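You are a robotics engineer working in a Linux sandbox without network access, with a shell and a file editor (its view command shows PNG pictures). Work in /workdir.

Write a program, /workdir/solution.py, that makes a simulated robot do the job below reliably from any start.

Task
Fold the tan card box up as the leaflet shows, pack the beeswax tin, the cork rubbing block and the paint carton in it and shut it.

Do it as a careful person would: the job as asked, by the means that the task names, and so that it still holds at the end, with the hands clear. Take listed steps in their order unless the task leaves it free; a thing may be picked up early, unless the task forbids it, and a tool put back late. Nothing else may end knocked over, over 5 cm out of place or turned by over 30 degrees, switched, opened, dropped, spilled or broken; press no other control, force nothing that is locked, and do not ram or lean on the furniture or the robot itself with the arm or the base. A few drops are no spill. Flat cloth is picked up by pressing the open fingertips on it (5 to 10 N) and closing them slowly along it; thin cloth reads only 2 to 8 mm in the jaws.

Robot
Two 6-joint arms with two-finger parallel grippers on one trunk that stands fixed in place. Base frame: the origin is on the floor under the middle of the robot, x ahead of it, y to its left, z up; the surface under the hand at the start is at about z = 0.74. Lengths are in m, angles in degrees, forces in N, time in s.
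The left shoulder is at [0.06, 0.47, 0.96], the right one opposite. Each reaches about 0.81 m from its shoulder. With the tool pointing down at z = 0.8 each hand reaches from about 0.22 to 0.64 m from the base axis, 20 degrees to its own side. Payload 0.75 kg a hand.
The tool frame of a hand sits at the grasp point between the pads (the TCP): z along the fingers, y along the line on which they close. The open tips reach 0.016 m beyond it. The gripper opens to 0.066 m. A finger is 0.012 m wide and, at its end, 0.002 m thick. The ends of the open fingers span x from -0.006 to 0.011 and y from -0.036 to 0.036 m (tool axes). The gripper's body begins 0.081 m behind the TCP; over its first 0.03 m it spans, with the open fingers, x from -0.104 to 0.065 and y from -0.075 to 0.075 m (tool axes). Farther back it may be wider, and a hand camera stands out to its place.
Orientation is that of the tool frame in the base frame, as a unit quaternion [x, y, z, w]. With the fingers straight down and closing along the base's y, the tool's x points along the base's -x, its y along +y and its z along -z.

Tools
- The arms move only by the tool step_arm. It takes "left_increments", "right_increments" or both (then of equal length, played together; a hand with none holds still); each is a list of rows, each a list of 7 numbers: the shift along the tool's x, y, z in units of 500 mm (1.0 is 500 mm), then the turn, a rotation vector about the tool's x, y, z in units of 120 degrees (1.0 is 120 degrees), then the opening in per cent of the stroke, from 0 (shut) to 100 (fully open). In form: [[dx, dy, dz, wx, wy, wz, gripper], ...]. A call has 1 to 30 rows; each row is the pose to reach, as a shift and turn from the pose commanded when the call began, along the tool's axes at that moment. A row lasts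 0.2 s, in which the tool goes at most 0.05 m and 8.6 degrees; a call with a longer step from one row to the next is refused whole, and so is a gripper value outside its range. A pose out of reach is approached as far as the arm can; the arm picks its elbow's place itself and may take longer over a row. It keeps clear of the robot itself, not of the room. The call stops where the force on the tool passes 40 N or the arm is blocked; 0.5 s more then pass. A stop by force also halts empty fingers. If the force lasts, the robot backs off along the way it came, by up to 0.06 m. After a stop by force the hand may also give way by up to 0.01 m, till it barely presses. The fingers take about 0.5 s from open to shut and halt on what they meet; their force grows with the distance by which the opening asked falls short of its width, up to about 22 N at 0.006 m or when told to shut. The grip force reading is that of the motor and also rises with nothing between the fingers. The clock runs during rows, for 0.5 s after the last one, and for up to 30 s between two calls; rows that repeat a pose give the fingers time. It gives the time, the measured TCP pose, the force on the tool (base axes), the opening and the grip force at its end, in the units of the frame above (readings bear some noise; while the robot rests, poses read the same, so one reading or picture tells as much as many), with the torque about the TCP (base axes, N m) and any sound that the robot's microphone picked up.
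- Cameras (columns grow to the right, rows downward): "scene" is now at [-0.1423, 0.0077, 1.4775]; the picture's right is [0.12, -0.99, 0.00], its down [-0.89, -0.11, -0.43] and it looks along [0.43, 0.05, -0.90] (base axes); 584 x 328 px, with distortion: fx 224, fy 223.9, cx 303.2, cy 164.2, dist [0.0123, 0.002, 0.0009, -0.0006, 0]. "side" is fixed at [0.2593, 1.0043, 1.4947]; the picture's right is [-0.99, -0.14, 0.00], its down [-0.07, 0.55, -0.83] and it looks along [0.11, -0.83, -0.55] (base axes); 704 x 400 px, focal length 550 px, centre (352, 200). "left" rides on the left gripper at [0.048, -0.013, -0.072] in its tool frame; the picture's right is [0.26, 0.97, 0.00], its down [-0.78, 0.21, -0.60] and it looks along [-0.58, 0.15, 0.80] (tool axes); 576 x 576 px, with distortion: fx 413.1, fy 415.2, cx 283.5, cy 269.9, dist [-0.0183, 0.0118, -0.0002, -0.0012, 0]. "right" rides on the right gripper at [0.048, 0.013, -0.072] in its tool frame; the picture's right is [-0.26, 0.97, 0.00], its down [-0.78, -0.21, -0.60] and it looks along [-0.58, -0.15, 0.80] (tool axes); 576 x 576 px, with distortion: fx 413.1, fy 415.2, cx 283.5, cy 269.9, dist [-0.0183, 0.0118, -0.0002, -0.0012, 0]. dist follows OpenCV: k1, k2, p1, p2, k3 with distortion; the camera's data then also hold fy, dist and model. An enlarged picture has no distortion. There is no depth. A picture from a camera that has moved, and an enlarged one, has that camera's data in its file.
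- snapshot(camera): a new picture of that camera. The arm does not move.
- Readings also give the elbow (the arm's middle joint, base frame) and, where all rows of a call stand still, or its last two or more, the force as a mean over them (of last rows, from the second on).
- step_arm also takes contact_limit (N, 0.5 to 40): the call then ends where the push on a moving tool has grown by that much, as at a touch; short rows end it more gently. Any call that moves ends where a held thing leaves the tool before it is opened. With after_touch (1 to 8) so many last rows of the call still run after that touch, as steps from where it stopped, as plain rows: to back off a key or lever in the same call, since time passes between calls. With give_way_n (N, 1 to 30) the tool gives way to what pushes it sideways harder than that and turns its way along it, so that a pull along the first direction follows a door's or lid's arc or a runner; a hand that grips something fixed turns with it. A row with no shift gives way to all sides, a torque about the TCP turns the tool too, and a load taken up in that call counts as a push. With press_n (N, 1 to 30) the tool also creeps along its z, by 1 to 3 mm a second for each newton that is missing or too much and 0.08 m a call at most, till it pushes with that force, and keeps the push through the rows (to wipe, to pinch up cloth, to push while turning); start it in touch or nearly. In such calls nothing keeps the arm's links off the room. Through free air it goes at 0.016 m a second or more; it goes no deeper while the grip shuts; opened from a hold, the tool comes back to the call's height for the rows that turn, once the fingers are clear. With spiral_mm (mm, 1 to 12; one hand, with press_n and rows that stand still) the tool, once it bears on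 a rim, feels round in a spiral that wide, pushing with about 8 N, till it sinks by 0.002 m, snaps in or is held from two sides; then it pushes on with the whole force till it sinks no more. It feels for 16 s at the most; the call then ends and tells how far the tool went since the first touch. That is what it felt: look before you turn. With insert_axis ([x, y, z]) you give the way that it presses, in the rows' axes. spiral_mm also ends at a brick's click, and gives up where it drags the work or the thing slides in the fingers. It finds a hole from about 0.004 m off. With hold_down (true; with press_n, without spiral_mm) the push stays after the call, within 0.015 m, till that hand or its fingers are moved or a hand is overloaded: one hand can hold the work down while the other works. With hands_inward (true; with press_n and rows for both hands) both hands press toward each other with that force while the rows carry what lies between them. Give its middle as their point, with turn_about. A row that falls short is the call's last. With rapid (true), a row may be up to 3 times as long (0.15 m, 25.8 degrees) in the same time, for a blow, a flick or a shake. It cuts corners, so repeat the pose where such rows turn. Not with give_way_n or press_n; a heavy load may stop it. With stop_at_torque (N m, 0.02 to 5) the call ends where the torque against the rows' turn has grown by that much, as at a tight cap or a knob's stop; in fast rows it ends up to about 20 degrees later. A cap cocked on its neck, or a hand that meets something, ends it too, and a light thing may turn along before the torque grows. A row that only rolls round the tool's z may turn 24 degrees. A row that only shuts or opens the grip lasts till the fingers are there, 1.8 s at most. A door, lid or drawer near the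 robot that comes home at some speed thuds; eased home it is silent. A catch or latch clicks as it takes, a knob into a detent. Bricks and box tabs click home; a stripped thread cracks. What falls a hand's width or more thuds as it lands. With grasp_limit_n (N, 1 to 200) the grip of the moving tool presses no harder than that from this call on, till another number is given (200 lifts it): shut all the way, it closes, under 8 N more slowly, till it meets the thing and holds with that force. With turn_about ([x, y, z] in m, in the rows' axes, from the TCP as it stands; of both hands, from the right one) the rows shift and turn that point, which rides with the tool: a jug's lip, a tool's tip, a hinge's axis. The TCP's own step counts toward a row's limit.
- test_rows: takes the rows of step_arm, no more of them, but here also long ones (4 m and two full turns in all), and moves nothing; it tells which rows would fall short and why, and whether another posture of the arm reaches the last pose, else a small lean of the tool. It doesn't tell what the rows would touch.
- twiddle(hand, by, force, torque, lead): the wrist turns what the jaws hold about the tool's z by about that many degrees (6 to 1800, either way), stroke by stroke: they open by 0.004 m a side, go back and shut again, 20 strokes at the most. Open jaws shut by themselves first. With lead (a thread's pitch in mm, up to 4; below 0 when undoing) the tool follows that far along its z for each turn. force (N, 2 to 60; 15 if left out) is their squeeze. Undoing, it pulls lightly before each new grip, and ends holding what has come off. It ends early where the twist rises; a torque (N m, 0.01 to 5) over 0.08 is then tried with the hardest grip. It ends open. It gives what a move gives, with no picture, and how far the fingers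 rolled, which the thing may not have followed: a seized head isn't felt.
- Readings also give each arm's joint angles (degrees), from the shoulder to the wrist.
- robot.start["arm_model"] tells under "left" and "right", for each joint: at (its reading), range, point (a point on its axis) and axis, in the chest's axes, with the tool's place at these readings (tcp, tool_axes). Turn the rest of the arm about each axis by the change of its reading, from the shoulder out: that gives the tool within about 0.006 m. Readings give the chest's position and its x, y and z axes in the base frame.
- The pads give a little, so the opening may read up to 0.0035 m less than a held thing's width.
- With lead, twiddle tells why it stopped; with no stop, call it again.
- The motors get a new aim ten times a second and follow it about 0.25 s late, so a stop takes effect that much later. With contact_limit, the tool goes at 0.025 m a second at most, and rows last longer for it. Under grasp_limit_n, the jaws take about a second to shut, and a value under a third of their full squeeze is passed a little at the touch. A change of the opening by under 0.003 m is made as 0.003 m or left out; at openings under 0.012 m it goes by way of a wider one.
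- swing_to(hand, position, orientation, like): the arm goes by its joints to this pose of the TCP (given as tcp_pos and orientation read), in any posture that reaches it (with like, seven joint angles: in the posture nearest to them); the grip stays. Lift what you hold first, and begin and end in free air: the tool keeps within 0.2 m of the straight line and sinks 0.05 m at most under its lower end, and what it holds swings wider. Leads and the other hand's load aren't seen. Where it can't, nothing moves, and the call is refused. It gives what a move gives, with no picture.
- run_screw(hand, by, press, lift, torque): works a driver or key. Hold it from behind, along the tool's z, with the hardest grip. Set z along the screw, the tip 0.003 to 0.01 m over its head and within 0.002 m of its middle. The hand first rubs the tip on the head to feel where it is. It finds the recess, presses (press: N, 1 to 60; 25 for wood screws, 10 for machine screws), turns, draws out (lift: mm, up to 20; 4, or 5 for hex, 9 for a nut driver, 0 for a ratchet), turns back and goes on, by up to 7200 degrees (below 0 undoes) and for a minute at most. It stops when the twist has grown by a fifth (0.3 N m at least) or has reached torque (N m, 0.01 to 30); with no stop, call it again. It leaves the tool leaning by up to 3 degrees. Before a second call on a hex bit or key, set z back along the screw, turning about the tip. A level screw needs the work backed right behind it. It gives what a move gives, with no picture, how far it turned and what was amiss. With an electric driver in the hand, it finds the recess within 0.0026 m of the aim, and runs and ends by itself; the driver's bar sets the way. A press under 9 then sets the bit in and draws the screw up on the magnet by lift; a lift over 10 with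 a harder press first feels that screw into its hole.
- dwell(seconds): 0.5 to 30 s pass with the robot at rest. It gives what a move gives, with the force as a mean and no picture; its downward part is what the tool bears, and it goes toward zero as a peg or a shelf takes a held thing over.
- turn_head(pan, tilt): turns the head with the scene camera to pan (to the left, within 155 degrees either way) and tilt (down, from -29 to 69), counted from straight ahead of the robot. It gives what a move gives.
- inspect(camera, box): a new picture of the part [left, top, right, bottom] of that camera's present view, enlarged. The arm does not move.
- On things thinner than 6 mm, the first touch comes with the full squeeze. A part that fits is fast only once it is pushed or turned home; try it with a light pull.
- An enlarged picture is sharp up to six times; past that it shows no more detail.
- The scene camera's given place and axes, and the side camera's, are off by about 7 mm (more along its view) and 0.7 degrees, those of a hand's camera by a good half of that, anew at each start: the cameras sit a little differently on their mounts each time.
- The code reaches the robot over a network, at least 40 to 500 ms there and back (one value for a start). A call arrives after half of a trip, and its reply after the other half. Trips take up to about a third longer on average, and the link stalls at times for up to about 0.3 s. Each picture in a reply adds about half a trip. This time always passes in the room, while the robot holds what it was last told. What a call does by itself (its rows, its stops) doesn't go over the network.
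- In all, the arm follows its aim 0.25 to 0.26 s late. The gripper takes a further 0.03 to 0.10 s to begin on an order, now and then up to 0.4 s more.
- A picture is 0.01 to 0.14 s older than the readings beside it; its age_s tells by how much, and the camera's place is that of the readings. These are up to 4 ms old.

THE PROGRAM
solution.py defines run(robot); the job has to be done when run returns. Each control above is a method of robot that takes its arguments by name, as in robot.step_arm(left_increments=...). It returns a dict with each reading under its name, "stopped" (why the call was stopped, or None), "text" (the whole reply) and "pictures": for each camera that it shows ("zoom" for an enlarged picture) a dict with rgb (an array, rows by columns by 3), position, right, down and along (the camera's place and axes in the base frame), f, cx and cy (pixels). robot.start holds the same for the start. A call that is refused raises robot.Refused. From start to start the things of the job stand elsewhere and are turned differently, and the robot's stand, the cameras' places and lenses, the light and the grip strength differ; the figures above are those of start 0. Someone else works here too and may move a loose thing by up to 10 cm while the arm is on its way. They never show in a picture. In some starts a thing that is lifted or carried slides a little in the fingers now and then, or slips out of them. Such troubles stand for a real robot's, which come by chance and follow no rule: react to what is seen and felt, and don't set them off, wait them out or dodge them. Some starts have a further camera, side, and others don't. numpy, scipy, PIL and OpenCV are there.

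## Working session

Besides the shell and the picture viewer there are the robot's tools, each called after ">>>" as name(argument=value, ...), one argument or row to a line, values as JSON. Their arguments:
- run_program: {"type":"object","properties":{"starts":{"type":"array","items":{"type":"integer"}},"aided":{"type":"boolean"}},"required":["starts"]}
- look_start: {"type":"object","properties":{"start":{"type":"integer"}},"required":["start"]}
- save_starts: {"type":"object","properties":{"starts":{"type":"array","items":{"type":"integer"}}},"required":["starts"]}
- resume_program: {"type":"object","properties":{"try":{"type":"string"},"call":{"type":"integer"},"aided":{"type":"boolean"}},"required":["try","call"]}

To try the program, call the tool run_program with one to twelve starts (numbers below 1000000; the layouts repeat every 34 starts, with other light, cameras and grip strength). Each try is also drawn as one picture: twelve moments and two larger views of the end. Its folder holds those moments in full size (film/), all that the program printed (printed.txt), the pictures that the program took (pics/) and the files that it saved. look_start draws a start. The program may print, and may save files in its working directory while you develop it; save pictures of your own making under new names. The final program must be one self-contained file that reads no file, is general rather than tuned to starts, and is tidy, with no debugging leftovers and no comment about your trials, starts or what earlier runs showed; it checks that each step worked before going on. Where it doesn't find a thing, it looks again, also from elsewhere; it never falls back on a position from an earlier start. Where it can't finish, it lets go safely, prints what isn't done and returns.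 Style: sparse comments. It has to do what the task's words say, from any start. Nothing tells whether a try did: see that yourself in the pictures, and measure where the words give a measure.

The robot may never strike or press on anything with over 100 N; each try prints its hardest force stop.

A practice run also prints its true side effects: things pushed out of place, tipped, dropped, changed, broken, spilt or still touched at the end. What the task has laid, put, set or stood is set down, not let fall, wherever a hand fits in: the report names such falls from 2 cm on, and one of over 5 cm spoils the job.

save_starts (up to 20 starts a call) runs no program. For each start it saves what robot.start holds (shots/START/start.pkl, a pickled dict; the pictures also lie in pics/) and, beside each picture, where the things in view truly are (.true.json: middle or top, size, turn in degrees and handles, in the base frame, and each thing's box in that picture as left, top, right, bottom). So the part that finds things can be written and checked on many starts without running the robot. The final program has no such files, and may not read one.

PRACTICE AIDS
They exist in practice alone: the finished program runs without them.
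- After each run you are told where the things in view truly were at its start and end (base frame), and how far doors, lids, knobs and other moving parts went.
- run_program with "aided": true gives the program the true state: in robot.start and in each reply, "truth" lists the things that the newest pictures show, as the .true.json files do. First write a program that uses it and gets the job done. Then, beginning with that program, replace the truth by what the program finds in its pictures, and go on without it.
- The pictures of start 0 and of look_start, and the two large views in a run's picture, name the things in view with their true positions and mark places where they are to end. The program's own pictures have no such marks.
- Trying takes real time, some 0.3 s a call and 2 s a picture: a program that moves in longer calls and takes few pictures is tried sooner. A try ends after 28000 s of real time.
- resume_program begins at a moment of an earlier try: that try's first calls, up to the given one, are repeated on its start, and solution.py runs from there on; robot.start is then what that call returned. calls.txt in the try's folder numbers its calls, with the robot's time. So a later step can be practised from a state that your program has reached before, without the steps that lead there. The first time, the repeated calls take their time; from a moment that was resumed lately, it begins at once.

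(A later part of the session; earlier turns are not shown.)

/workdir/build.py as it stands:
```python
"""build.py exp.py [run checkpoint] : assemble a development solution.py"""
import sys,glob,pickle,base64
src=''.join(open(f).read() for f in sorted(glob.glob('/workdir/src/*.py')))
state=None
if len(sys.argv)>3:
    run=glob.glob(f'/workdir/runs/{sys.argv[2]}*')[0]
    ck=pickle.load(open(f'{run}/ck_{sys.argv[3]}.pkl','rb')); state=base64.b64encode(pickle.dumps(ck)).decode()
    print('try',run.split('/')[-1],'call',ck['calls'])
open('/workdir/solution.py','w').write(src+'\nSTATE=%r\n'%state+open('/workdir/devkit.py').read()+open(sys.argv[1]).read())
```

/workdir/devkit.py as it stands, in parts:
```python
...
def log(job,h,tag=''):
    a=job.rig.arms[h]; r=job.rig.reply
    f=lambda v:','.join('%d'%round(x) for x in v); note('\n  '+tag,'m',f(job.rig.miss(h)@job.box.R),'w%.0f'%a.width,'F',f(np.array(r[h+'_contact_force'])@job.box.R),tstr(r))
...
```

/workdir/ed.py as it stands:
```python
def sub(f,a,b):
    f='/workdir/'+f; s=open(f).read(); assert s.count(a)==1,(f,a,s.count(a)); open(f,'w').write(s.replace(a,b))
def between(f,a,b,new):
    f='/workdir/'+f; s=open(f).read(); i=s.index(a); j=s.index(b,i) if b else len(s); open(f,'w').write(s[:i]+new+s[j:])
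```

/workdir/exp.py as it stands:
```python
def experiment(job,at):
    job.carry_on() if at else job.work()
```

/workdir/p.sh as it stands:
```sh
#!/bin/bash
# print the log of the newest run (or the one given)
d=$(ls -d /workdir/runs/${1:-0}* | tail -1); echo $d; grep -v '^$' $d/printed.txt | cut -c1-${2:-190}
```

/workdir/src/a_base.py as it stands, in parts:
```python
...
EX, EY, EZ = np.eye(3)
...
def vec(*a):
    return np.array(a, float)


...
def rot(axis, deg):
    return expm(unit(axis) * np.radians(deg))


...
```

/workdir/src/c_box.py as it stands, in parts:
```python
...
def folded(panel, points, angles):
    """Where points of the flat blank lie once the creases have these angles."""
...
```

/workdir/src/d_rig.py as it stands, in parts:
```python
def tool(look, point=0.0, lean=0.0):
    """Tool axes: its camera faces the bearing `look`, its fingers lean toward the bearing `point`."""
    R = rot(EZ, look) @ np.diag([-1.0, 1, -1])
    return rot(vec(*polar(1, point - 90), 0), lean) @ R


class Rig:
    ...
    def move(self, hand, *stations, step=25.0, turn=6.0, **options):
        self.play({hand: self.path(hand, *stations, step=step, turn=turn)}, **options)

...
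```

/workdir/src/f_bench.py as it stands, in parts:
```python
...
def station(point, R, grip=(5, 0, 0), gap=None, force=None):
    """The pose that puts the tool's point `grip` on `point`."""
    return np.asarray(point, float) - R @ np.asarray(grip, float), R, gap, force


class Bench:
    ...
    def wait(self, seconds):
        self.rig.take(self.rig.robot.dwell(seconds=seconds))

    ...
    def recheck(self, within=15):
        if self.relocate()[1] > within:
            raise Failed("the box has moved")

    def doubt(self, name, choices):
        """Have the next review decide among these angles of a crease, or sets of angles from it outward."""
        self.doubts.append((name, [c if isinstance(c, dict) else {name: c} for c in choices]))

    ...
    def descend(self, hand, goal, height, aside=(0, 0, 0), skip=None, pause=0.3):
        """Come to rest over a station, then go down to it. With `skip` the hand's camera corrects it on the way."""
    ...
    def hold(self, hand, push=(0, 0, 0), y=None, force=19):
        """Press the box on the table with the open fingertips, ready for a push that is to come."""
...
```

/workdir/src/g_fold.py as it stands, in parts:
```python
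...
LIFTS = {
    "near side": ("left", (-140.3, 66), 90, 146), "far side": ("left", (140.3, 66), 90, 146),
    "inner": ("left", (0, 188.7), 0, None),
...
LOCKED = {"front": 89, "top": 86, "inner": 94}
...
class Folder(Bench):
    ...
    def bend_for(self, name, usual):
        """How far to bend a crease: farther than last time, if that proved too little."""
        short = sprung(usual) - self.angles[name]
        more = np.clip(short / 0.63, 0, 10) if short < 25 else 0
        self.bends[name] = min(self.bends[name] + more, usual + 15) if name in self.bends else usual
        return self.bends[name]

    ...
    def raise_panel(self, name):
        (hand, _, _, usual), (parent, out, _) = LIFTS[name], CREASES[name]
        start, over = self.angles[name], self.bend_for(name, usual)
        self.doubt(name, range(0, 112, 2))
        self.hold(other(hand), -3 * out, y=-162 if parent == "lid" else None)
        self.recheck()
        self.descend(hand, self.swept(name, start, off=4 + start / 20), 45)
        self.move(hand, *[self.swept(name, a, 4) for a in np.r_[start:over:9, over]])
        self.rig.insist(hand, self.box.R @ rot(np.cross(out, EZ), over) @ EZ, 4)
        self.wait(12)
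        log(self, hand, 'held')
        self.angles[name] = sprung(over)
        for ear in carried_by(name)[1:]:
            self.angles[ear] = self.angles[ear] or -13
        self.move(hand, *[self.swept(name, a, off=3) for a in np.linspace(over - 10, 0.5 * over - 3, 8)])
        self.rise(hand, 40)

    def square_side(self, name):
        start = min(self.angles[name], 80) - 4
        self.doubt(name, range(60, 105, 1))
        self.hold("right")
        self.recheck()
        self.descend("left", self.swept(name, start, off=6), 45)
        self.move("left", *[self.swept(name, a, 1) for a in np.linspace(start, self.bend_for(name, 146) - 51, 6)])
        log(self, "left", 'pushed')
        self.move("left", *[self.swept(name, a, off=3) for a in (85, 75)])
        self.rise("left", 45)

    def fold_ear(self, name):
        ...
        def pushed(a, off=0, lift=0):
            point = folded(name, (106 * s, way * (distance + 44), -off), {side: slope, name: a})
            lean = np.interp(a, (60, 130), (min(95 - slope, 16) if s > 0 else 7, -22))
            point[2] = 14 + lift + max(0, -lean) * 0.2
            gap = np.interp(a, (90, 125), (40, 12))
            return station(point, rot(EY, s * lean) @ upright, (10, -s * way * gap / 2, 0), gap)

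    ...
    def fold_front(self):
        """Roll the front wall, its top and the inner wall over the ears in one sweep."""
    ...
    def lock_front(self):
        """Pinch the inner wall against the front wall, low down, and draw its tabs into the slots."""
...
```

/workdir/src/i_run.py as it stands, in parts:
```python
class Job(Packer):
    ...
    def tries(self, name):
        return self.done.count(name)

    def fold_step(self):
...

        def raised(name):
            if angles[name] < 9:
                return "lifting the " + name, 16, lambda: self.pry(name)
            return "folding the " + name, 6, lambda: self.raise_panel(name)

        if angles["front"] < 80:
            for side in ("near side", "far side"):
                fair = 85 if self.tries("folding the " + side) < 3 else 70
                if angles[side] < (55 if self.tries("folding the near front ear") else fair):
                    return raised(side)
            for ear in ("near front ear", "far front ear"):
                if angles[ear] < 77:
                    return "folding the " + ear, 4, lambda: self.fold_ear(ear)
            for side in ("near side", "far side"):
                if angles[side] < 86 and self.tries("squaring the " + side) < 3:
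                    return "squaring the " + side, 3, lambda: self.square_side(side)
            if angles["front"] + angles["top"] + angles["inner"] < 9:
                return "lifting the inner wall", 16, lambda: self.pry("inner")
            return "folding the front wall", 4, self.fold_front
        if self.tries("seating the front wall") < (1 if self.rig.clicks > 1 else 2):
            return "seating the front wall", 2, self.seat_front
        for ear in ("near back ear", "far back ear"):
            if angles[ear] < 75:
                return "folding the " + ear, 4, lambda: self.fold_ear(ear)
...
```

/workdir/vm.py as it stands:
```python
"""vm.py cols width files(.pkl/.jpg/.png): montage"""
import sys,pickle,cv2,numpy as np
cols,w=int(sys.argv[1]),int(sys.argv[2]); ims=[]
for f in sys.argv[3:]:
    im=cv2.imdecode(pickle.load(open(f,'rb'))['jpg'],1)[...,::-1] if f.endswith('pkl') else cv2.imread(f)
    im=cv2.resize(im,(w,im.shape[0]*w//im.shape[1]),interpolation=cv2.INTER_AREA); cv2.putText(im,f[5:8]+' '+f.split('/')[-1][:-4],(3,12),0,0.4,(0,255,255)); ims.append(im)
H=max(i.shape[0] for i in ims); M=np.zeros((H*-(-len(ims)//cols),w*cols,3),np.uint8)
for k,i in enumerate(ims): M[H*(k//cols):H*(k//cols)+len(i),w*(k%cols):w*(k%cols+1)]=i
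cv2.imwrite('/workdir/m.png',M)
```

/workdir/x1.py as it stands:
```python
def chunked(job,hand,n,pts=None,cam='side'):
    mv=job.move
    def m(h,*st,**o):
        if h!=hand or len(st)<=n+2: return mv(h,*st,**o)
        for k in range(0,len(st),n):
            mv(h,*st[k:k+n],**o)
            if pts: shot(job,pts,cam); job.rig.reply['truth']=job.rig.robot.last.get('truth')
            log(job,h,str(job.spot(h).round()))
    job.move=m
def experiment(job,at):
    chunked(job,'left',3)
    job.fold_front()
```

```bash
cd /workdir && python3 - <<'E'
from ed import *
between('src/g_fold.py','    def fold_front(self):','    def lock_front(self):','''    def fold_front(self):
        """Roll the front wall, its top and the inner wall over the ears in one sweep."""
        def rolled(front, top, inner, lean, gap, force=0, off=0):
            angles, way = {"front": front, "top": top, "inner": inner}, front + top + inner
            if way < 115 - lean:
                corner = folded("inner", (0, 188.7, -off), angles)
                point = corner - min(12, max(corner[2] - 2, 0)) * (rot(EX, 25 - lean) @ EZ) + off * EY
            else:
                point = folded("inner", (0, np.interp(way, (150, 220), (176.7, 181)), -off), angles)
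            push = rot(EX, way) @ (EZ - EY * (way < 50)) * force
            tip = 5 * EX - (gap / 2 + np.interp(way, (150, 200), (1.5, 0))) * EY
            return station(point, rot(EX, -lean) @ tool(0), tip, gap, push)

        def sweep(*stages):
            self.move("left", *[rolled(*s) for ends in zip(stages, stages[1:]) for s in np.linspace(*ends, 7)[1:]])

        start = vec(*[self.angles[name] for name in LOCKED])
        self.doubt("front", [LOCKED] + [dict(zip(LOCKED, a)) for a in product(range(0, 71, 10), *[range(0, 70, 17)] * 2)])
        self.hold("right", -3 * EY)
        self.recheck()
        self.descend("left", rolled(*start, 42, 0, off=5), 40, 10 * EY)
        halfway, upright = np.maximum(start, (44, 12, 16)), np.maximum(start, (88, 14, 16))
        sweep((*start, 42, 0, 2.5), (*halfway, 42, 10, 2.5), (*upright, 36, 34, 2.5), (90, 45, 25, 0, 34, 4),
              (90, 75, 20, -7, 34, 4))
        log(self, "left", 'level')
        # The outer fingertip presses the wall's top on the ears, or the inner wall would fold in its stead.
        self.move("left", *[rolled(90, 85, 12, -7, 34, force) for force in (8, 12, 16, 16)])
        self.wait(6)
        log(self, "left", 'pressed')
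        sweep((90, 85, 12, -7, 34, 4), (90, 80, 18, -14, 52, 3), (90, 90, 18, 14, 50, 4), (90, 97, 24, 14, 45, 4),
              (90, 97, 58, -8, 27, 3))
        log(self, "left", 'inner')
        self.angles.update(LOCKED)
        self.lock_front()

''')
E
sed -i "s/chunked(job,'left',3)/chunked(job,'left',6)/" x1.py; python3 build.py exp.py && python3 dry.py 4 | grep -i -E 'front|Trace|Error'; python3 build.py x1.py 064_start0 383
```

```text
 ! {'ltable': 15} fold_front:1155 descend:948
 ! {'hands': 12} fold_front:1164 sweep:1149
 ! {'hands': 15} fold_front:1168 lock_front:1173
try 064_start0 call 383
```

>>> resume_program(
  try="064_start0",
  call=383,
  aided=true,
)

```text
start 0: the program ran to its end; ended at 849 s after 28 calls; force stops 0; side effects: kit is still touched; picture: runs/069_start0/film.png
truly, at the start (base frame, m): tan card box middle [0.313, -0.031, 0.741], turned -178.0 degrees; beeswax tin middle [0.497, 0.124, 0.75], turned 24.0 degrees; tan card box inside top [0.313, -0.032, 0.743], turned -178.0 degrees; cork rubbing block middle [0.568, -0.062, 0.75], turned -152.0 degrees; paint carton middle [0.464, 0.262, 0.75], turned -45.0 degrees; tan card box back wall middle [0.317, -0.142, 0.741], turned to -0.0 degrees (shut 90.0, open 0.0); tan card box left back ear middle [0.433, -0.137, 0.741], turned to 0.0 degrees (shut 90.0, open 0.0); tan card box lid middle [0.321, -0.248, 0.741], turned to 0.0 degrees (shut 90.0, open 0.0); tan card box left side middle [0.429, -0.026, 0.741], turned to 0.0 degrees (shut 90.0, open 0.0); tan card box right back ear middle [0.201, -0.146, 0.741], turned to 0.0 degrees (shut 90.0, open 0.0); tan card box left lid wing middle [0.427, -0.247, 0.741], turned to 0.0 degrees (shut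 90.0, open 0.0); tan card box right side middle [0.197, -0.035, 0.741], turned to 0.0 degrees (shut 90.0, open 0.0); tan card box right lid wing middle [0.215, -0.255, 0.741], turned to 0.0 degrees (shut 90.0, open 0.0); tan card box front wall middle [0.308, 0.08, 0.741], turned to -0.0 degrees (shut 90.0, open 0.0); tan card box left front ear middle [0.424, 0.086, 0.741], turned to -0.0 degrees (shut 90.0, open 0.0); tan card box lid flap middle [0.325, -0.349, 0.741], turned to 0.0 degrees (shut 90.0, open 0.0)
truly, at the end (base frame, m): tan card box middle [0.379, 0.039, 0.741], turned 177.0 degrees; beeswax tin middle [0.576, 0.187, 0.75], turned 33.0 degrees; tan card box inside top [0.379, 0.037, 0.743], turned 177.0 degrees; cork rubbing block middle [0.589, -0.057, 0.75], turned -155.0 degrees; paint carton middle [0.479, 0.291, 0.75], turned -41.0 degrees; tan card box wall top middle [0.384, 0.122, 0.791], turned to 75.3 degrees (shut 90.0, open 0.0); tan card box back wall middle [0.373, -0.072, 0.742], turned to 0.2 degrees (shut 90.0, open 0.0); tan card box inner wall middle [0.383, 0.118, 0.768], turned to 103.6 degrees (shut 90.0, open 0.0); tan card box front wall middle [0.384, 0.125, 0.766], turned to 89.6 degrees (shut 90.0, open 0.0); tan card box left front ear middle [0.446, 0.119, 0.767], turned to 89.6 degrees (shut 90.0, open 0.0); tan card box right front ear middle [0.321, 0.125, 0.767], turned to 89.6 degrees (shut 90.0, open 0.0); tan card box right side middle [0.287, 0.044, 0.766], turned to 88.5 degrees (shut 90.0, open 0.0); tan card box left side middle [0.471, 0.034, 0.766], turned to 88.6 degrees (shut 90.0, open 0.0); tan card box right back ear middle [0.281, -0.067, 0.766], turned to -0.5 degrees (shut 90.0, open 0.0); tan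 card box left back ear middle [0.468, -0.077, 0.766], turned to -5.8 degrees (shut 90.0, open 0.0); tan card box lid middle [0.367, -0.178, 0.742], turned to -0.2 degrees (shut 90.0, open 0.0)
truly, parts that move: tan card box back wall turns from 90 (shut) to 0 (open) degrees: -0 at the start, -0 to 0.2 on the way, 0.2 at the end; tan card box left back ear turns from 90 (shut) to 0 (open) degrees: 0 at the start, -5.8 to 0 on the way, -5.8 at the end; tan card box lid turns from 90 (shut) to 0 (open) degrees: 0 at the start, -0.2 to 0 on the way, -0.2 at the end; tan card box left side turns from 90 (shut) to 0 (open) degrees: 0 at the start, 0 to 89.4 on the way, 88.6 at the end; tan card box right back ear turns from 90 (shut) to 0 (open) degrees: 0 at the start, -0.5 to 0 on the way, -0.5 at the end; tan card box left lid wing turns from 90 (shut) to 0 (open) degrees: 0 at the start, 0 to 0 on the way, 0 at the end; tan card box right side turns from 90 (shut) to 0 (open) degrees: 0 at the start, 0 to 89.4 on the way, 88.5 at the end; tan card box right lid wing turns from 90 (shut) to 0 (open) degrees: 0 at the start, 0 to 0.1 on the way, 0.1 at the end

  [  7. 143.  69.] m 2,0,0 w10 F -1,5,-4 box=379,38,-3 LS=85 RS=82 LFE=86 RFE=86 LBE=-6 FW=32 WT=18 IW=31 
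  [ 6. 86. 78.] m 1,-1,0 w34 F -6,6,4 RS=81 LFE=89 RFE=89 FW=85 WT=13 IW=23 
  [ 6. 67. 68.] m 1,-1,-1 w34 F -8,9,4 LS=84 LFE=98 RFE=96 FW=91 WT=38 IW=32 
  [ 6. 63. 53.] m 1,2,1 w34 F -8,10,7 RS=84 RFE=98 WT=56 IW=40 
  level m 1,2,1 w34 F -8,10,7  
  pressed m 2,2,1 w34 F 1,-1,18 LS=86 RS=85 RFE=97 WT=62 IW=37 
  [ 6. 70. 54.] m 1,1,-1 w52 F -7,9,4 LFE=92 RFE=93 FW=88 WT=63 IW=40 
  [ 6. 71. 33.] m 1,3,-1 w49 F 8,-9,0 LS=87 RS=87 LFE=91 RFE=91 WT=72 IW=43 
  [ 7. 69. 26.] m 2,1,0 w46 F 2,-2,6 LS=88 RS=88 LFE=92 RFE=92 FW=89 WT=81 
  [ 7. 77. 17.] m 2,1,0 w28 F -6,4,3 LS=89 RS=89 LFE=90 RFE=90 WT=92 IW=67 
  inner m 2,1,0 w28 F -6,4,3  
  shut g22 m 1,-1,-1 w10 F 10,-11,-4 box=379,39,-3 LS=88 RS=88 FW=90 WT=69 IW=111 
  open m 1,1,-1 w30 F 0,2,2 LS=89 RS=89 WT=75 IW=104 
DONE
clock 848 real 89 cpu 1
```

```bash
cd /workdir && python3 - <<'E'
from ed import *
sub('src/g_fold.py','''        self.move("left", *[rolled(90, 85, 12, -7, 34, force) for force in (8, 12, 16, 16)])
        self.wait(6)
        log(self, "left", 'pressed')
        sweep((90, 85, 12, -7, 34, 4), ''','''        sweep((90, 85, 12, -7, 34, 8), (82, 97, 8, -7, 34, 18), (87, 94, 6, -7, 34, 18))
        self.wait(6)
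        log(self, "left", 'pressed')
        sweep((88, 90, 10, -7, 34, 4), ''')
E
python3 build.py x1.py 064_start0 383
```

```text
try 064_start0 call 383
```

>>> resume_program(
  try="064_start0",
  call=383,
  aided=true,
)

```text
start 0: the program ran to its end; ended at 853 s after 29 calls; force stops 0; side effects: kit is still touched; picture: runs/070_start0/film.png
truly, at the start (base frame, m): tan card box middle [0.313, -0.031, 0.741], turned -178.0 degrees; beeswax tin middle [0.497, 0.124, 0.75], turned 24.0 degrees; tan card box inside top [0.313, -0.032, 0.743], turned -178.0 degrees; cork rubbing block middle [0.568, -0.062, 0.75], turned -152.0 degrees; paint carton middle [0.464, 0.262, 0.75], turned -45.0 degrees; tan card box back wall middle [0.317, -0.142, 0.741], turned to -0.0 degrees (shut 90.0, open 0.0); tan card box left back ear middle [0.433, -0.137, 0.741], turned to 0.0 degrees (shut 90.0, open 0.0); tan card box lid middle [0.321, -0.248, 0.741], turned to 0.0 degrees (shut 90.0, open 0.0); tan card box left side middle [0.429, -0.026, 0.741], turned to 0.0 degrees (shut 90.0, open 0.0); tan card box right back ear middle [0.201, -0.146, 0.741], turned to 0.0 degrees (shut 90.0, open 0.0); tan card box left lid wing middle [0.427, -0.247, 0.741], turned to 0.0 degrees (shut 90.0, open 0.0); tan card box right side middle [0.197, -0.035, 0.741], turned to 0.0 degrees (shut 90.0, open 0.0); tan card box right lid wing middle [0.215, -0.255, 0.741], turned to 0.0 degrees (shut 90.0, open 0.0); tan card box front wall middle [0.308, 0.08, 0.741], turned to -0.0 degrees (shut 90.0, open 0.0); tan card box left front ear middle [0.424, 0.086, 0.741], turned to -0.0 degrees (shut 90.0, open 0.0); tan card box lid flap middle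 [0.325, -0.349, 0.741], turned to 0.0 degrees (shut 90.0, open 0.0)
truly, at the end (base frame, m): tan card box middle [0.379, 0.039, 0.741], turned 177.0 degrees; beeswax tin middle [0.576, 0.187, 0.75], turned 33.0 degrees; tan card box inside top [0.379, 0.038, 0.743], turned 177.0 degrees; cork rubbing block middle [0.589, -0.057, 0.75], turned -155.0 degrees; paint carton middle [0.479, 0.291, 0.75], turned -41.0 degrees; tan card box wall top middle [0.383, 0.123, 0.791], turned to 77.7 degrees (shut 90.0, open 0.0); tan card box back wall middle [0.373, -0.072, 0.742], turned to 0.2 degrees (shut 90.0, open 0.0); tan card box inner wall middle [0.383, 0.119, 0.768], turned to 101.3 degrees (shut 90.0, open 0.0); tan card box front wall middle [0.383, 0.126, 0.766], turned to 89.6 degrees (shut 90.0, open 0.0); tan card box left front ear middle [0.446, 0.119, 0.767], turned to 89.6 degrees (shut 90.0, open 0.0); tan card box right front ear middle [0.32, 0.126, 0.767], turned to 89.6 degrees (shut 90.0, open 0.0); tan card box right side middle [0.287, 0.044, 0.766], turned to 88.6 degrees (shut 90.0, open 0.0); tan card box left side middle [0.471, 0.035, 0.766], turned to 88.7 degrees (shut 90.0, open 0.0); tan card box right back ear middle [0.281, -0.067, 0.766], turned to -0.5 degrees (shut 90.0, open 0.0); tan card box left back ear middle [0.468, -0.076, 0.766], turned to -5.8 degrees (shut 90.0, open 0.0); tan card box lid middle [0.368, -0.178, 0.742], turned to -0.2 degrees (shut 90.0, open 0.0)
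truly, parts that move: tan card box back wall turns from 90 (shut) to 0 (open) degrees: -0 at the start, -0 to 0.2 on the way, 0.2 at the end; tan card box left back ear turns from 90 (shut) to 0 (open) degrees: 0 at the start, -5.8 to 0 on the way, -5.8 at the end; tan card box lid turns from 90 (shut) to 0 (open) degrees: 0 at the start, -0.2 to 0 on the way, -0.2 at the end; tan card box left side turns from 90 (shut) to 0 (open) degrees: 0 at the start, 0 to 89.6 on the way, 88.7 at the end; tan card box right back ear turns from 90 (shut) to 0 (open) degrees: 0 at the start, -0.5 to 0 on the way, -0.5 at the end; tan card box left lid wing turns from 90 (shut) to 0 (open) degrees: 0 at the start, 0 to 0 on the way, 0 at the end; tan card box right side turns from 90 (shut) to 0 (open) degrees: 0 at the start, 0 to 89.6 on the way, 88.6 at the end; tan card box right lid wing turns from 90 (shut) to 0 (open) degrees: 0 at the start, 0 to 0.1 on the way, 0.1 at the end

  [  7. 142.  70.] m 2,-1,1 w15 F -2,5,-3 box=380,38,-3 LS=85 RS=82 LFE=86 RFE=86 LBE=-6 FW=35 WT=18 IW=29 
  [ 6. 86. 78.] m 1,-1,0 w34 F -6,5,5 RS=81 LFE=89 RFE=88 FW=85 WT=13 IW=22 
  [ 6. 67. 68.] m 1,-1,-1 w34 F -8,9,5 LS=84 LFE=98 RFE=95 FW=91 WT=38 IW=31 
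  [ 6. 63. 54.] m 1,2,1 w34 F -8,11,7 RS=84 RFE=98 WT=57 IW=38 
  level m 1,2,1 w34 F -8,11,7  
  [ 6. 69. 51.] m 1,1,1 w35 F 5,-8,19 LS=85 RS=85 LFE=90 RFE=90 FW=85 WT=63 IW=43 
  [ 6. 67. 50.] m 1,4,1 w35 F -7,8,18 LS=86 RS=86 LFE=92 RFE=92 FW=86 WT=66 IW=38 
  pressed m 1,3,1 w35 F -4,5,18 LFE=93 FW=87 WT=68 IW=36 
  [ 7. 70. 53.] m 2,1,-1 w52 F -7,10,3 LFE=92 FW=88 
  [ 6. 71. 33.] m 1,3,-1 w49 F 7,-7,0 LS=87 RS=87 WT=75 IW=40 
  [ 6. 71. 25.] m 1,2,-1 w47 F 2,-3,6 LS=89 RS=89 LFE=91 RFE=91 WT=86 
  [ 7. 76. 17.] m 2,1,0 w28 F -8,6,4 box=379,38,-3 LFE=90 RFE=90 FW=89 WT=92 IW=66 
  inner m 2,1,0 w28 F -8,6,4  
  shut g22 m 0,0,0 w10 F 9,-12,-5 box=379,39,-3 LS=88 RS=88 FW=90 WT=69 IW=111 
  open m 1,1,0 w29 F -5,6,4 LS=89 RS=89 WT=78 IW=101 
DONE
clock 853 real 96 cpu 1
```

```bash
cd /workdir && python3 - <<'E'
from ed import *
between('src/g_fold.py','        sweep((*start, 42, 0, 2.5)',"        log(self, \"left\", 'inner')",'''        sweep((*start, 42, 0, 2.5), (*halfway, 42, 10, 2.5), (*upright, 36, 27, 2.5), (90, 45, 25, 0, 27, 4),
              (90, 75, 20, -5, 27, 4))
        log(self, "left", 'level')
        # The outer fingertip presses the wall's top on the ears, or the inner wall would fold in its stead.
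        sweep((90, 85, 12, -2, 27, 8), (88, 92, 10, 0, 27, 14))
        self.wait(6)
        log(self, "left", 'pressed')
        sweep((88, 90, 12, -2, 27, 4), (89, 85, 18, -14, 52, 3), (90, 90, 18, 14, 50, 4), (90, 97, 24, 14, 45, 4),
              (90, 97, 58, -8, 27, 3))
''')
E
python3 build.py x1.py 064_start0 383
```

```text
try 064_start0 call 383
```

>>> resume_program(
  try="064_start0",
  call=383,
  aided=true,
)

```text
start 0: the program ran to its end; ended at 835 s after 20 calls; force stops 1, the hardest at 40 N; side effects: kit is still touched; kit inner is still touched; picture: runs/071_start0/film.png
truly, at the start (base frame, m): tan card box middle [0.313, -0.031, 0.741], turned -178.0 degrees; beeswax tin middle [0.497, 0.124, 0.75], turned 24.0 degrees; tan card box inside top [0.313, -0.032, 0.743], turned -178.0 degrees; cork rubbing block middle [0.568, -0.062, 0.75], turned -152.0 degrees; paint carton middle [0.464, 0.262, 0.75], turned -45.0 degrees; tan card box back wall middle [0.317, -0.142, 0.741], turned to -0.0 degrees (shut 90.0, open 0.0); tan card box left back ear middle [0.433, -0.137, 0.741], turned to 0.0 degrees (shut 90.0, open 0.0); tan card box lid middle [0.321, -0.248, 0.741], turned to 0.0 degrees (shut 90.0, open 0.0); tan card box left side middle [0.429, -0.026, 0.741], turned to 0.0 degrees (shut 90.0, open 0.0); tan card box right back ear middle [0.201, -0.146, 0.741], turned to 0.0 degrees (shut 90.0, open 0.0); tan card box left lid wing middle [0.427, -0.247, 0.741], turned to 0.0 degrees (shut 90.0, open 0.0); tan card box right side middle [0.197, -0.035, 0.741], turned to 0.0 degrees (shut 90.0, open 0.0); tan card box right lid wing middle [0.215, -0.255, 0.741], turned to 0.0 degrees (shut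 90.0, open 0.0); tan card box front wall middle [0.308, 0.08, 0.741], turned to -0.0 degrees (shut 90.0, open 0.0); tan card box left front ear middle [0.424, 0.086, 0.741], turned to -0.0 degrees (shut 90.0, open 0.0); tan card box lid flap middle [0.325, -0.349, 0.741], turned to 0.0 degrees (shut 90.0, open 0.0)
truly, at the end (base frame, m): tan card box middle [0.379, 0.038, 0.741], turned 177.0 degrees; beeswax tin middle [0.576, 0.187, 0.75], turned 33.0 degrees; tan card box inside top [0.379, 0.037, 0.743], turned 177.0 degrees; cork rubbing block middle [0.589, -0.057, 0.75], turned -155.0 degrees; paint carton middle [0.479, 0.291, 0.75], turned -41.0 degrees; tan card box inner wall middle [0.383, 0.099, 0.789], turned to 17.9 degrees (shut 90.0, open 0.0); tan card box wall top middle [0.384, 0.127, 0.791], turned to 84.9 degrees (shut 90.0, open 0.0); tan card box front wall middle [0.384, 0.127, 0.766], turned to 83.9 degrees (shut 90.0, open 0.0); tan card box back wall middle [0.373, -0.073, 0.742], turned to 0.1 degrees (shut 90.0, open 0.0); tan card box left front ear middle [0.447, 0.117, 0.767], turned to 92.4 degrees (shut 90.0, open 0.0); tan card box right front ear middle [0.32, 0.117, 0.766], turned to 104.7 degrees (shut 90.0, open 0.0); tan card box right side middle [0.288, 0.043, 0.766], turned to 90.1 degrees (shut 90.0, open 0.0); tan card box left side middle [0.471, 0.033, 0.766], turned to 88.6 degrees (shut 90.0, open 0.0); tan card box right back ear middle [0.282, -0.067, 0.766], turned to -0.5 degrees (shut 90.0, open 0.0); tan card box left back ear middle [0.468, -0.077, 0.766], turned to -5.8 degrees (shut 90.0, open 0.0); tan card box lid middle [0.368, -0.179, 0.742], turned to -0.2 degrees (shut 90.0, open 0.0)
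truly, parts that move: tan card box back wall turns from 90 (shut) to 0 (open) degrees: -0 at the start, -0 to 0.2 on the way, 0.1 at the end; tan card box left back ear turns from 90 (shut) to 0 (open) degrees: 0 at the start, -5.8 to 0 on the way, -5.8 at the end; tan card box lid turns from 90 (shut) to 0 (open) degrees: 0 at the start, -0.2 to 0 on the way, -0.2 at the end; tan card box left side turns from 90 (shut) to 0 (open) degrees: 0 at the start, 0 to 88.7 on the way, 88.6 at the end; tan card box right back ear turns from 90 (shut) to 0 (open) degrees: 0 at the start, -0.5 to 0 on the way, -0.5 at the end; tan card box left lid wing turns from 90 (shut) to 0 (open) degrees: 0 at the start, 0 to 0 on the way, 0 at the end; tan card box right side turns from 90 (shut) to 0 (open) degrees: 0 at the start, 0 to 90.2 on the way, 90.1 at the end; tan card box right lid wing turns from 90 (shut) to 0 (open) degrees: 0 at the start, 0 to 0.1 on the way, 0.1 at the end

  [  5. 140.  70.] m 0,-2,1 w10 F -6,6,-2 box=379,38,-3 LS=85 RS=82 LFE=86 RFE=86 LBE=-6 FW=32 WT=20 IW=33 
  [ 7. 82. 80.] m 2,-2,1 w27 F -8,5,4 RS=81 LFE=89 RFE=88 FW=83 WT=15 IW=25 
  [ 7. 62. 68.] m 2,-2,-1 w27 F -7,10,4 LS=84 LFE=98 RFE=95 FW=91 WT=36 IW=34 
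  [ 7. 58. 54.] m 2,0,2 w27 F -7,10,7 RS=83 LFE=99 RFE=97 WT=52 IW=41 
  level m 2,0,2 w27 F -7,10,7  
  pressed m 2,-1,9 w27 F 0,-3,18 LS=85 RS=85 LFE=98 RFE=98 WT=62 IW=31 
  [ 7. 72. 51.] m 2,3,0 w52 F -8,11,5 RS=82 LFE=86 RFE=86 FW=68 WT=46 IW=21 
  [ 7. 57. 61.] m 2,-11,27 w48 F -3,-4,22 LS=86 RS=86 LFE=97 RFE=108 FW=82 WT=76 
FAILED stopped in row 6 (left hand): the force on the tool passed its limit at 40 N (the readings ['experiment:1768', 'fold_front:1164', 'sweep:1149'] LS=89 RS=90 LFE=93 RFE=105 FW=84 WT=85 IW=18
clock 835 real 57 cpu 1
```

```bash
cd /workdir && python3 - <<'E'
from ed import *
between('src/g_fold.py','        sweep((*start, 42, 0, 2.5)',"        log(self, \"left\", 'inner')",'''        sweep((*start, 42, 0, 2.5), (*halfway, 42, 10, 2.5), (*upright, 36, 60, 2.5), (90, 58, 21, 31, 56, 4),
              (90, 92, 24, 17, 47, 4))
        log(self, "left", 'level')
        # Rocking the wall lets the ears slip down under its top, or the inner wall would fold in its stead.
        sweep((90, 92, 24, 17, 47, 4), (78, 100, 26, 17, 47, 4), (90, 97, 26, 14, 45, 4), (78, 102, 34, 10, 42, 4),
              (90, 97, 38, 5, 38, 4), (90, 97, 58, -8, 27, 3))
''')
E
python3 build.py x1.py 064_start0 383
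```

```text
try 064_start0 call 383
```

>>> resume_program(
  try="064_start0",
  call=383,
  aided=true,
)

```text
start 0: the program ran to its end; ended at 844 s after 28 calls; force stops 0; side effects: kit is still touched; picture: runs/072_start0/film.png
truly, at the start (base frame, m): tan card box middle [0.313, -0.031, 0.741], turned -178.0 degrees; beeswax tin middle [0.497, 0.124, 0.75], turned 24.0 degrees; tan card box inside top [0.313, -0.032, 0.743], turned -178.0 degrees; cork rubbing block middle [0.568, -0.062, 0.75], turned -152.0 degrees; paint carton middle [0.464, 0.262, 0.75], turned -45.0 degrees; tan card box back wall middle [0.317, -0.142, 0.741], turned to -0.0 degrees (shut 90.0, open 0.0); tan card box left back ear middle [0.433, -0.137, 0.741], turned to 0.0 degrees (shut 90.0, open 0.0); tan card box lid middle [0.321, -0.248, 0.741], turned to 0.0 degrees (shut 90.0, open 0.0); tan card box left side middle [0.429, -0.026, 0.741], turned to 0.0 degrees (shut 90.0, open 0.0); tan card box right back ear middle [0.201, -0.146, 0.741], turned to 0.0 degrees (shut 90.0, open 0.0); tan card box left lid wing middle [0.427, -0.247, 0.741], turned to 0.0 degrees (shut 90.0, open 0.0); tan card box right side middle [0.197, -0.035, 0.741], turned to 0.0 degrees (shut 90.0, open 0.0); tan card box right lid wing middle [0.215, -0.255, 0.741], turned to 0.0 degrees (shut 90.0, open 0.0); tan card box front wall middle [0.308, 0.08, 0.741], turned to -0.0 degrees (shut 90.0, open 0.0); tan card box left front ear middle [0.424, 0.086, 0.741], turned to -0.0 degrees (shut 90.0, open 0.0); tan card box lid flap middle [0.325, -0.349, 0.741], turned to 0.0 degrees (shut 90.0, open 0.0)
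truly, at the end (base frame, m): tan card box middle [0.379, 0.039, 0.741], turned 177.0 degrees; beeswax tin middle [0.576, 0.187, 0.75], turned 33.0 degrees; tan card box inside top [0.379, 0.038, 0.743], turned 177.0 degrees; cork rubbing block middle [0.589, -0.057, 0.75], turned -155.0 degrees; paint carton middle [0.479, 0.291, 0.75], turned -41.0 degrees; tan card box inner wall middle [0.384, 0.135, 0.797], turned to 69.6 degrees (shut 90.0, open 0.0); tan card box back wall middle [0.373, -0.072, 0.741], turned to 0.1 degrees (shut 90.0, open 0.0); tan card box wall top middle [0.385, 0.156, 0.784], turned to 32.9 degrees (shut 90.0, open 0.0); tan card box front wall middle [0.384, 0.141, 0.761], turned to 51.9 degrees (shut 90.0, open 0.0); tan card box left front ear middle [0.448, 0.121, 0.768], turned to 85.9 degrees (shut 90.0, open 0.0); tan card box right front ear middle [0.317, 0.128, 0.77], turned to 85.9 degrees (shut 90.0, open 0.0); tan card box left side middle [0.472, 0.035, 0.766], turned to 85.2 degrees (shut 90.0, open 0.0); tan card box right side middle [0.284, 0.044, 0.766], turned to 81.8 degrees (shut 90.0, open 0.0); tan card box right back ear middle [0.278, -0.067, 0.766], turned to -0.5 degrees (shut 90.0, open 0.0); tan card box left back ear middle [0.47, -0.076, 0.766], turned to -5.8 degrees (shut 90.0, open 0.0); tan card box lid middle [0.368, -0.178, 0.742], turned to -0.1 degrees (shut 90.0, open 0.0)
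truly, parts that move: tan card box back wall turns from 90 (shut) to 0 (open) degrees: -0 at the start, -0 to 0.2 on the way, 0.1 at the end; tan card box left back ear turns from 90 (shut) to 0 (open) degrees: 0 at the start, -5.8 to 0 on the way, -5.8 at the end; tan card box lid turns from 90 (shut) to 0 (open) degrees: 0 at the start, -0.2 to 0 on the way, -0.1 at the end; tan card box left side turns from 90 (shut) to 0 (open) degrees: 0 at the start, 0 to 87.9 on the way, 85.2 at the end; tan card box right back ear turns from 90 (shut) to 0 (open) degrees: 0 at the start, -0.5 to 0 on the way, -0.5 at the end; tan card box left lid wing turns from 90 (shut) to 0 (open) degrees: 0 at the start, 0 to 0 on the way, 0 at the end; tan card box right side turns from 90 (shut) to 0 (open) degrees: 0 at the start, 0 to 87.9 on the way, 81.8 at the end; tan card box right lid wing turns from 90 (shut) to 0 (open) degrees: 0 at the start, 0 to 0.1 on the way, 0.1 at the end

  [  5. 141.  70.] m 0,-2,1 w15 F -2,5,-3 box=379,38,-3 LS=85 RS=82 LFE=86 RFE=86 LBE=-6 FW=34 WT=19 IW=31 
  [ 6. 96. 71.] m 1,-2,2 w60 F -6,6,5 RS=81 LFE=89 RFE=88 FW=84 WT=14 IW=24 
  [ 5. 72. 49.] m 0,1,2 w57 F -7,6,6 LS=84 LFE=96 RFE=96 FW=91 WT=42 IW=34 
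  [ 6. 70. 30.] m 1,3,2 w48 F -7,5,6 LS=85 RS=85 LFE=94 RFE=94 WT=53 IW=66 
  level m 1,3,2 w48 F -7,5,6  
  [ 5. 76. 29.] m 0,-2,1 w47 F 8,-11,-2 LFE=89 RFE=89 FW=87 WT=55 IW=72 
  [ 6. 72. 25.] m 1,3,1 w46 F -8,6,5 IW=76 
  [ 4. 77. 25.] m -1,-1,0 w43 F -6,1,3 LS=86 RS=86 FW=88 WT=54 IW=85 
  [ 6. 74. 21.] m 1,4,-1 w39 F -7,7,5 WT=53 IW=90 (slipped off) 
  [ 5. 77. 18.] m 0,1,1 w26 F -7,5,1 box=379,40,-3 LS=87 RS=87 LFE=90 RFE=90 FW=89 WT=51 IW=107 
  inner m 0,1,1 w26 F -7,5,1  
  shut g22 m -2,0,0 w10 F 7,-9,0 LS=88 RS=88 FW=91 WT=58 IW=121 
  open m 2,-2,1 w31 F -8,6,4 box=379,39,-3 FW=89 WT=51 IW=112 
DONE
clock 844 real 83 cpu 1
```

```bash
cd /workdir && ./p.sh 064_start19 400 | grep -o -E '(sight [0-9]+ \[[^]]*\]|>> [a-z ]*)' | tr '\n' ' ' | sed 's/>>/\n/g' | grep sight; ls runs/064_start19/hand*.jpg | tr '\n' ' '; python3 vm.py 4 390 $(ls runs/064_start19/hand2[2-7]*.jpg) $(ls runs/064_start19/hand3*.jpg | head -1)
```

```text
 lifting the near side sight  
 lifting the far side sight  
 folding the near front ear sight  
 folding the far front ear sight  
 folding the far front ear sight  
 lifting the inner wall sight  
 lifting the inner wall sight  
 folding the near back ear sight  
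runs/064_start19/hand121.jpg runs/064_start19/hand176.jpg runs/064_start19/hand228.jpg runs/064_start19/hand248.jpg runs/064_start19/hand268.jpg runs/064_start19/hand346.jpg runs/064_start19/hand362.jpg runs/064_start19/hand426.jpg 
```

View /workdir/m.png

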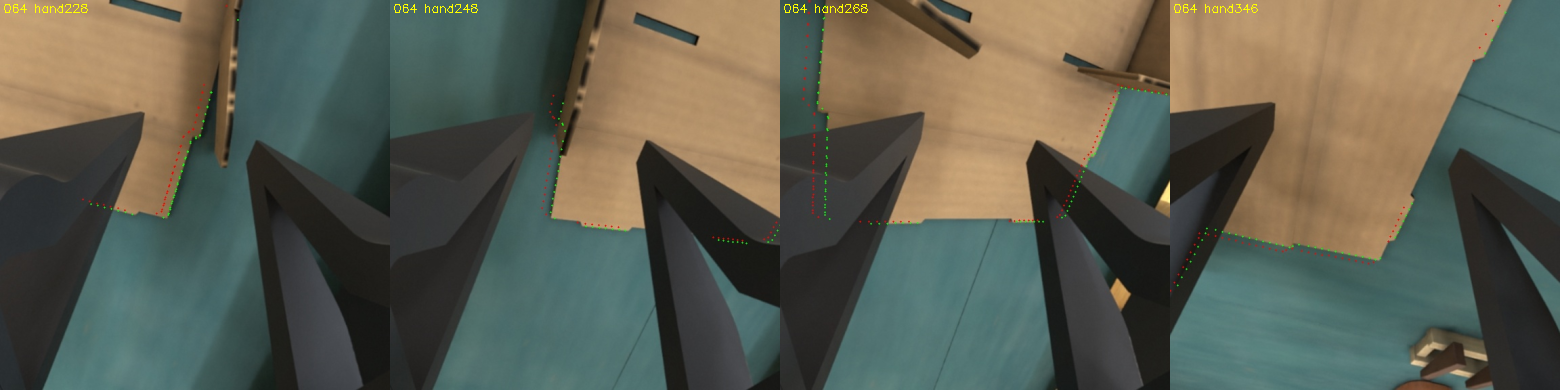

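```bash
cd /workdir && python3 - <<'E'
from ed import *
between('src/g_fold.py','        sweep((*start, 42, 0, 2.5)',"        log(self, \"left\", 'inner')",'''        stages = [(*start, 42, 0, 2.5), (*halfway, 42, 10, 2.5), (*upright, 36, 60, 2.5), (90, 58, 21, 31, 56, 4),
                  (90, 97, 24, 14, 45, 4), (90, 97, 58, -8, 27, 3)]
        self.move("left", *[rolled(*s) for ends in zip(stages, stages[1:]) for s in np.linspace(*ends, 7)[1:]])
''')
between('src/g_fold.py','        def sweep(*stages):','        start = vec(*[self.angles[name] for name in LOCKED])','')
sub('src/g_fold.py','''(-140.3, 66), 90, 146), "far side": ("left", (140.3, 66), 90, 146),''','''(-140.3, 66), 90, 153), "far side": ("left", (140.3, 66), 90, 153),''')
sub('src/g_fold.py','self.doubt(name, range(0, 112, 2))','self.doubt(name, np.r_[0:76:2, 76:112])')
sub('src/g_fold.py','self.angles[ear] or -13','self.angles[ear] or -16')
sub('src/g_fold.py','np.linspace(start, self.bend_for(name, 146) - 51, 6)','np.linspace(start, 104, 6)')
sub('src/g_fold.py','point[2] = 14 + lift','point[2] = 16 + lift')
sub('src/i_run.py','fair = 85 if','fair = 88 if')
sub('src/i_run.py','angles[side] < 86 and self.tries("squaring the " + side) < 3','angles[side] < 88 and self.tries("squaring the " + side) < 2')
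sub('src/i_run.py','"squaring the " + side, 3,','"squaring the " + side, 2,')
E
python3 build.py exp.py && python3 dry.py 4
```

```text
4 moving aside the paint carton slide paint carton left (-24, 144, 0) 505  | moving aside the cork rubbing block slide cork rubbing block right (56, 0, -25) [37.0, 45.0] 56  | packing the paint carton left [34. 26.] | fetching the beeswax tin slide beeswax tin right (-48, -48, 0) 505  | packing the beeswax tin right [-44.   0.] | fetching the cork rubbing block slide cork rubbing block right (-104, -112, 0) [45.0, 0.0] 56  | packing the cork rubbing block right [ 34. -33.] | E
 ! {'ltable': 15} fold_front:1152 descend:948
 ! {'hands': 15} fold_front:1159 lock_front:1164
```

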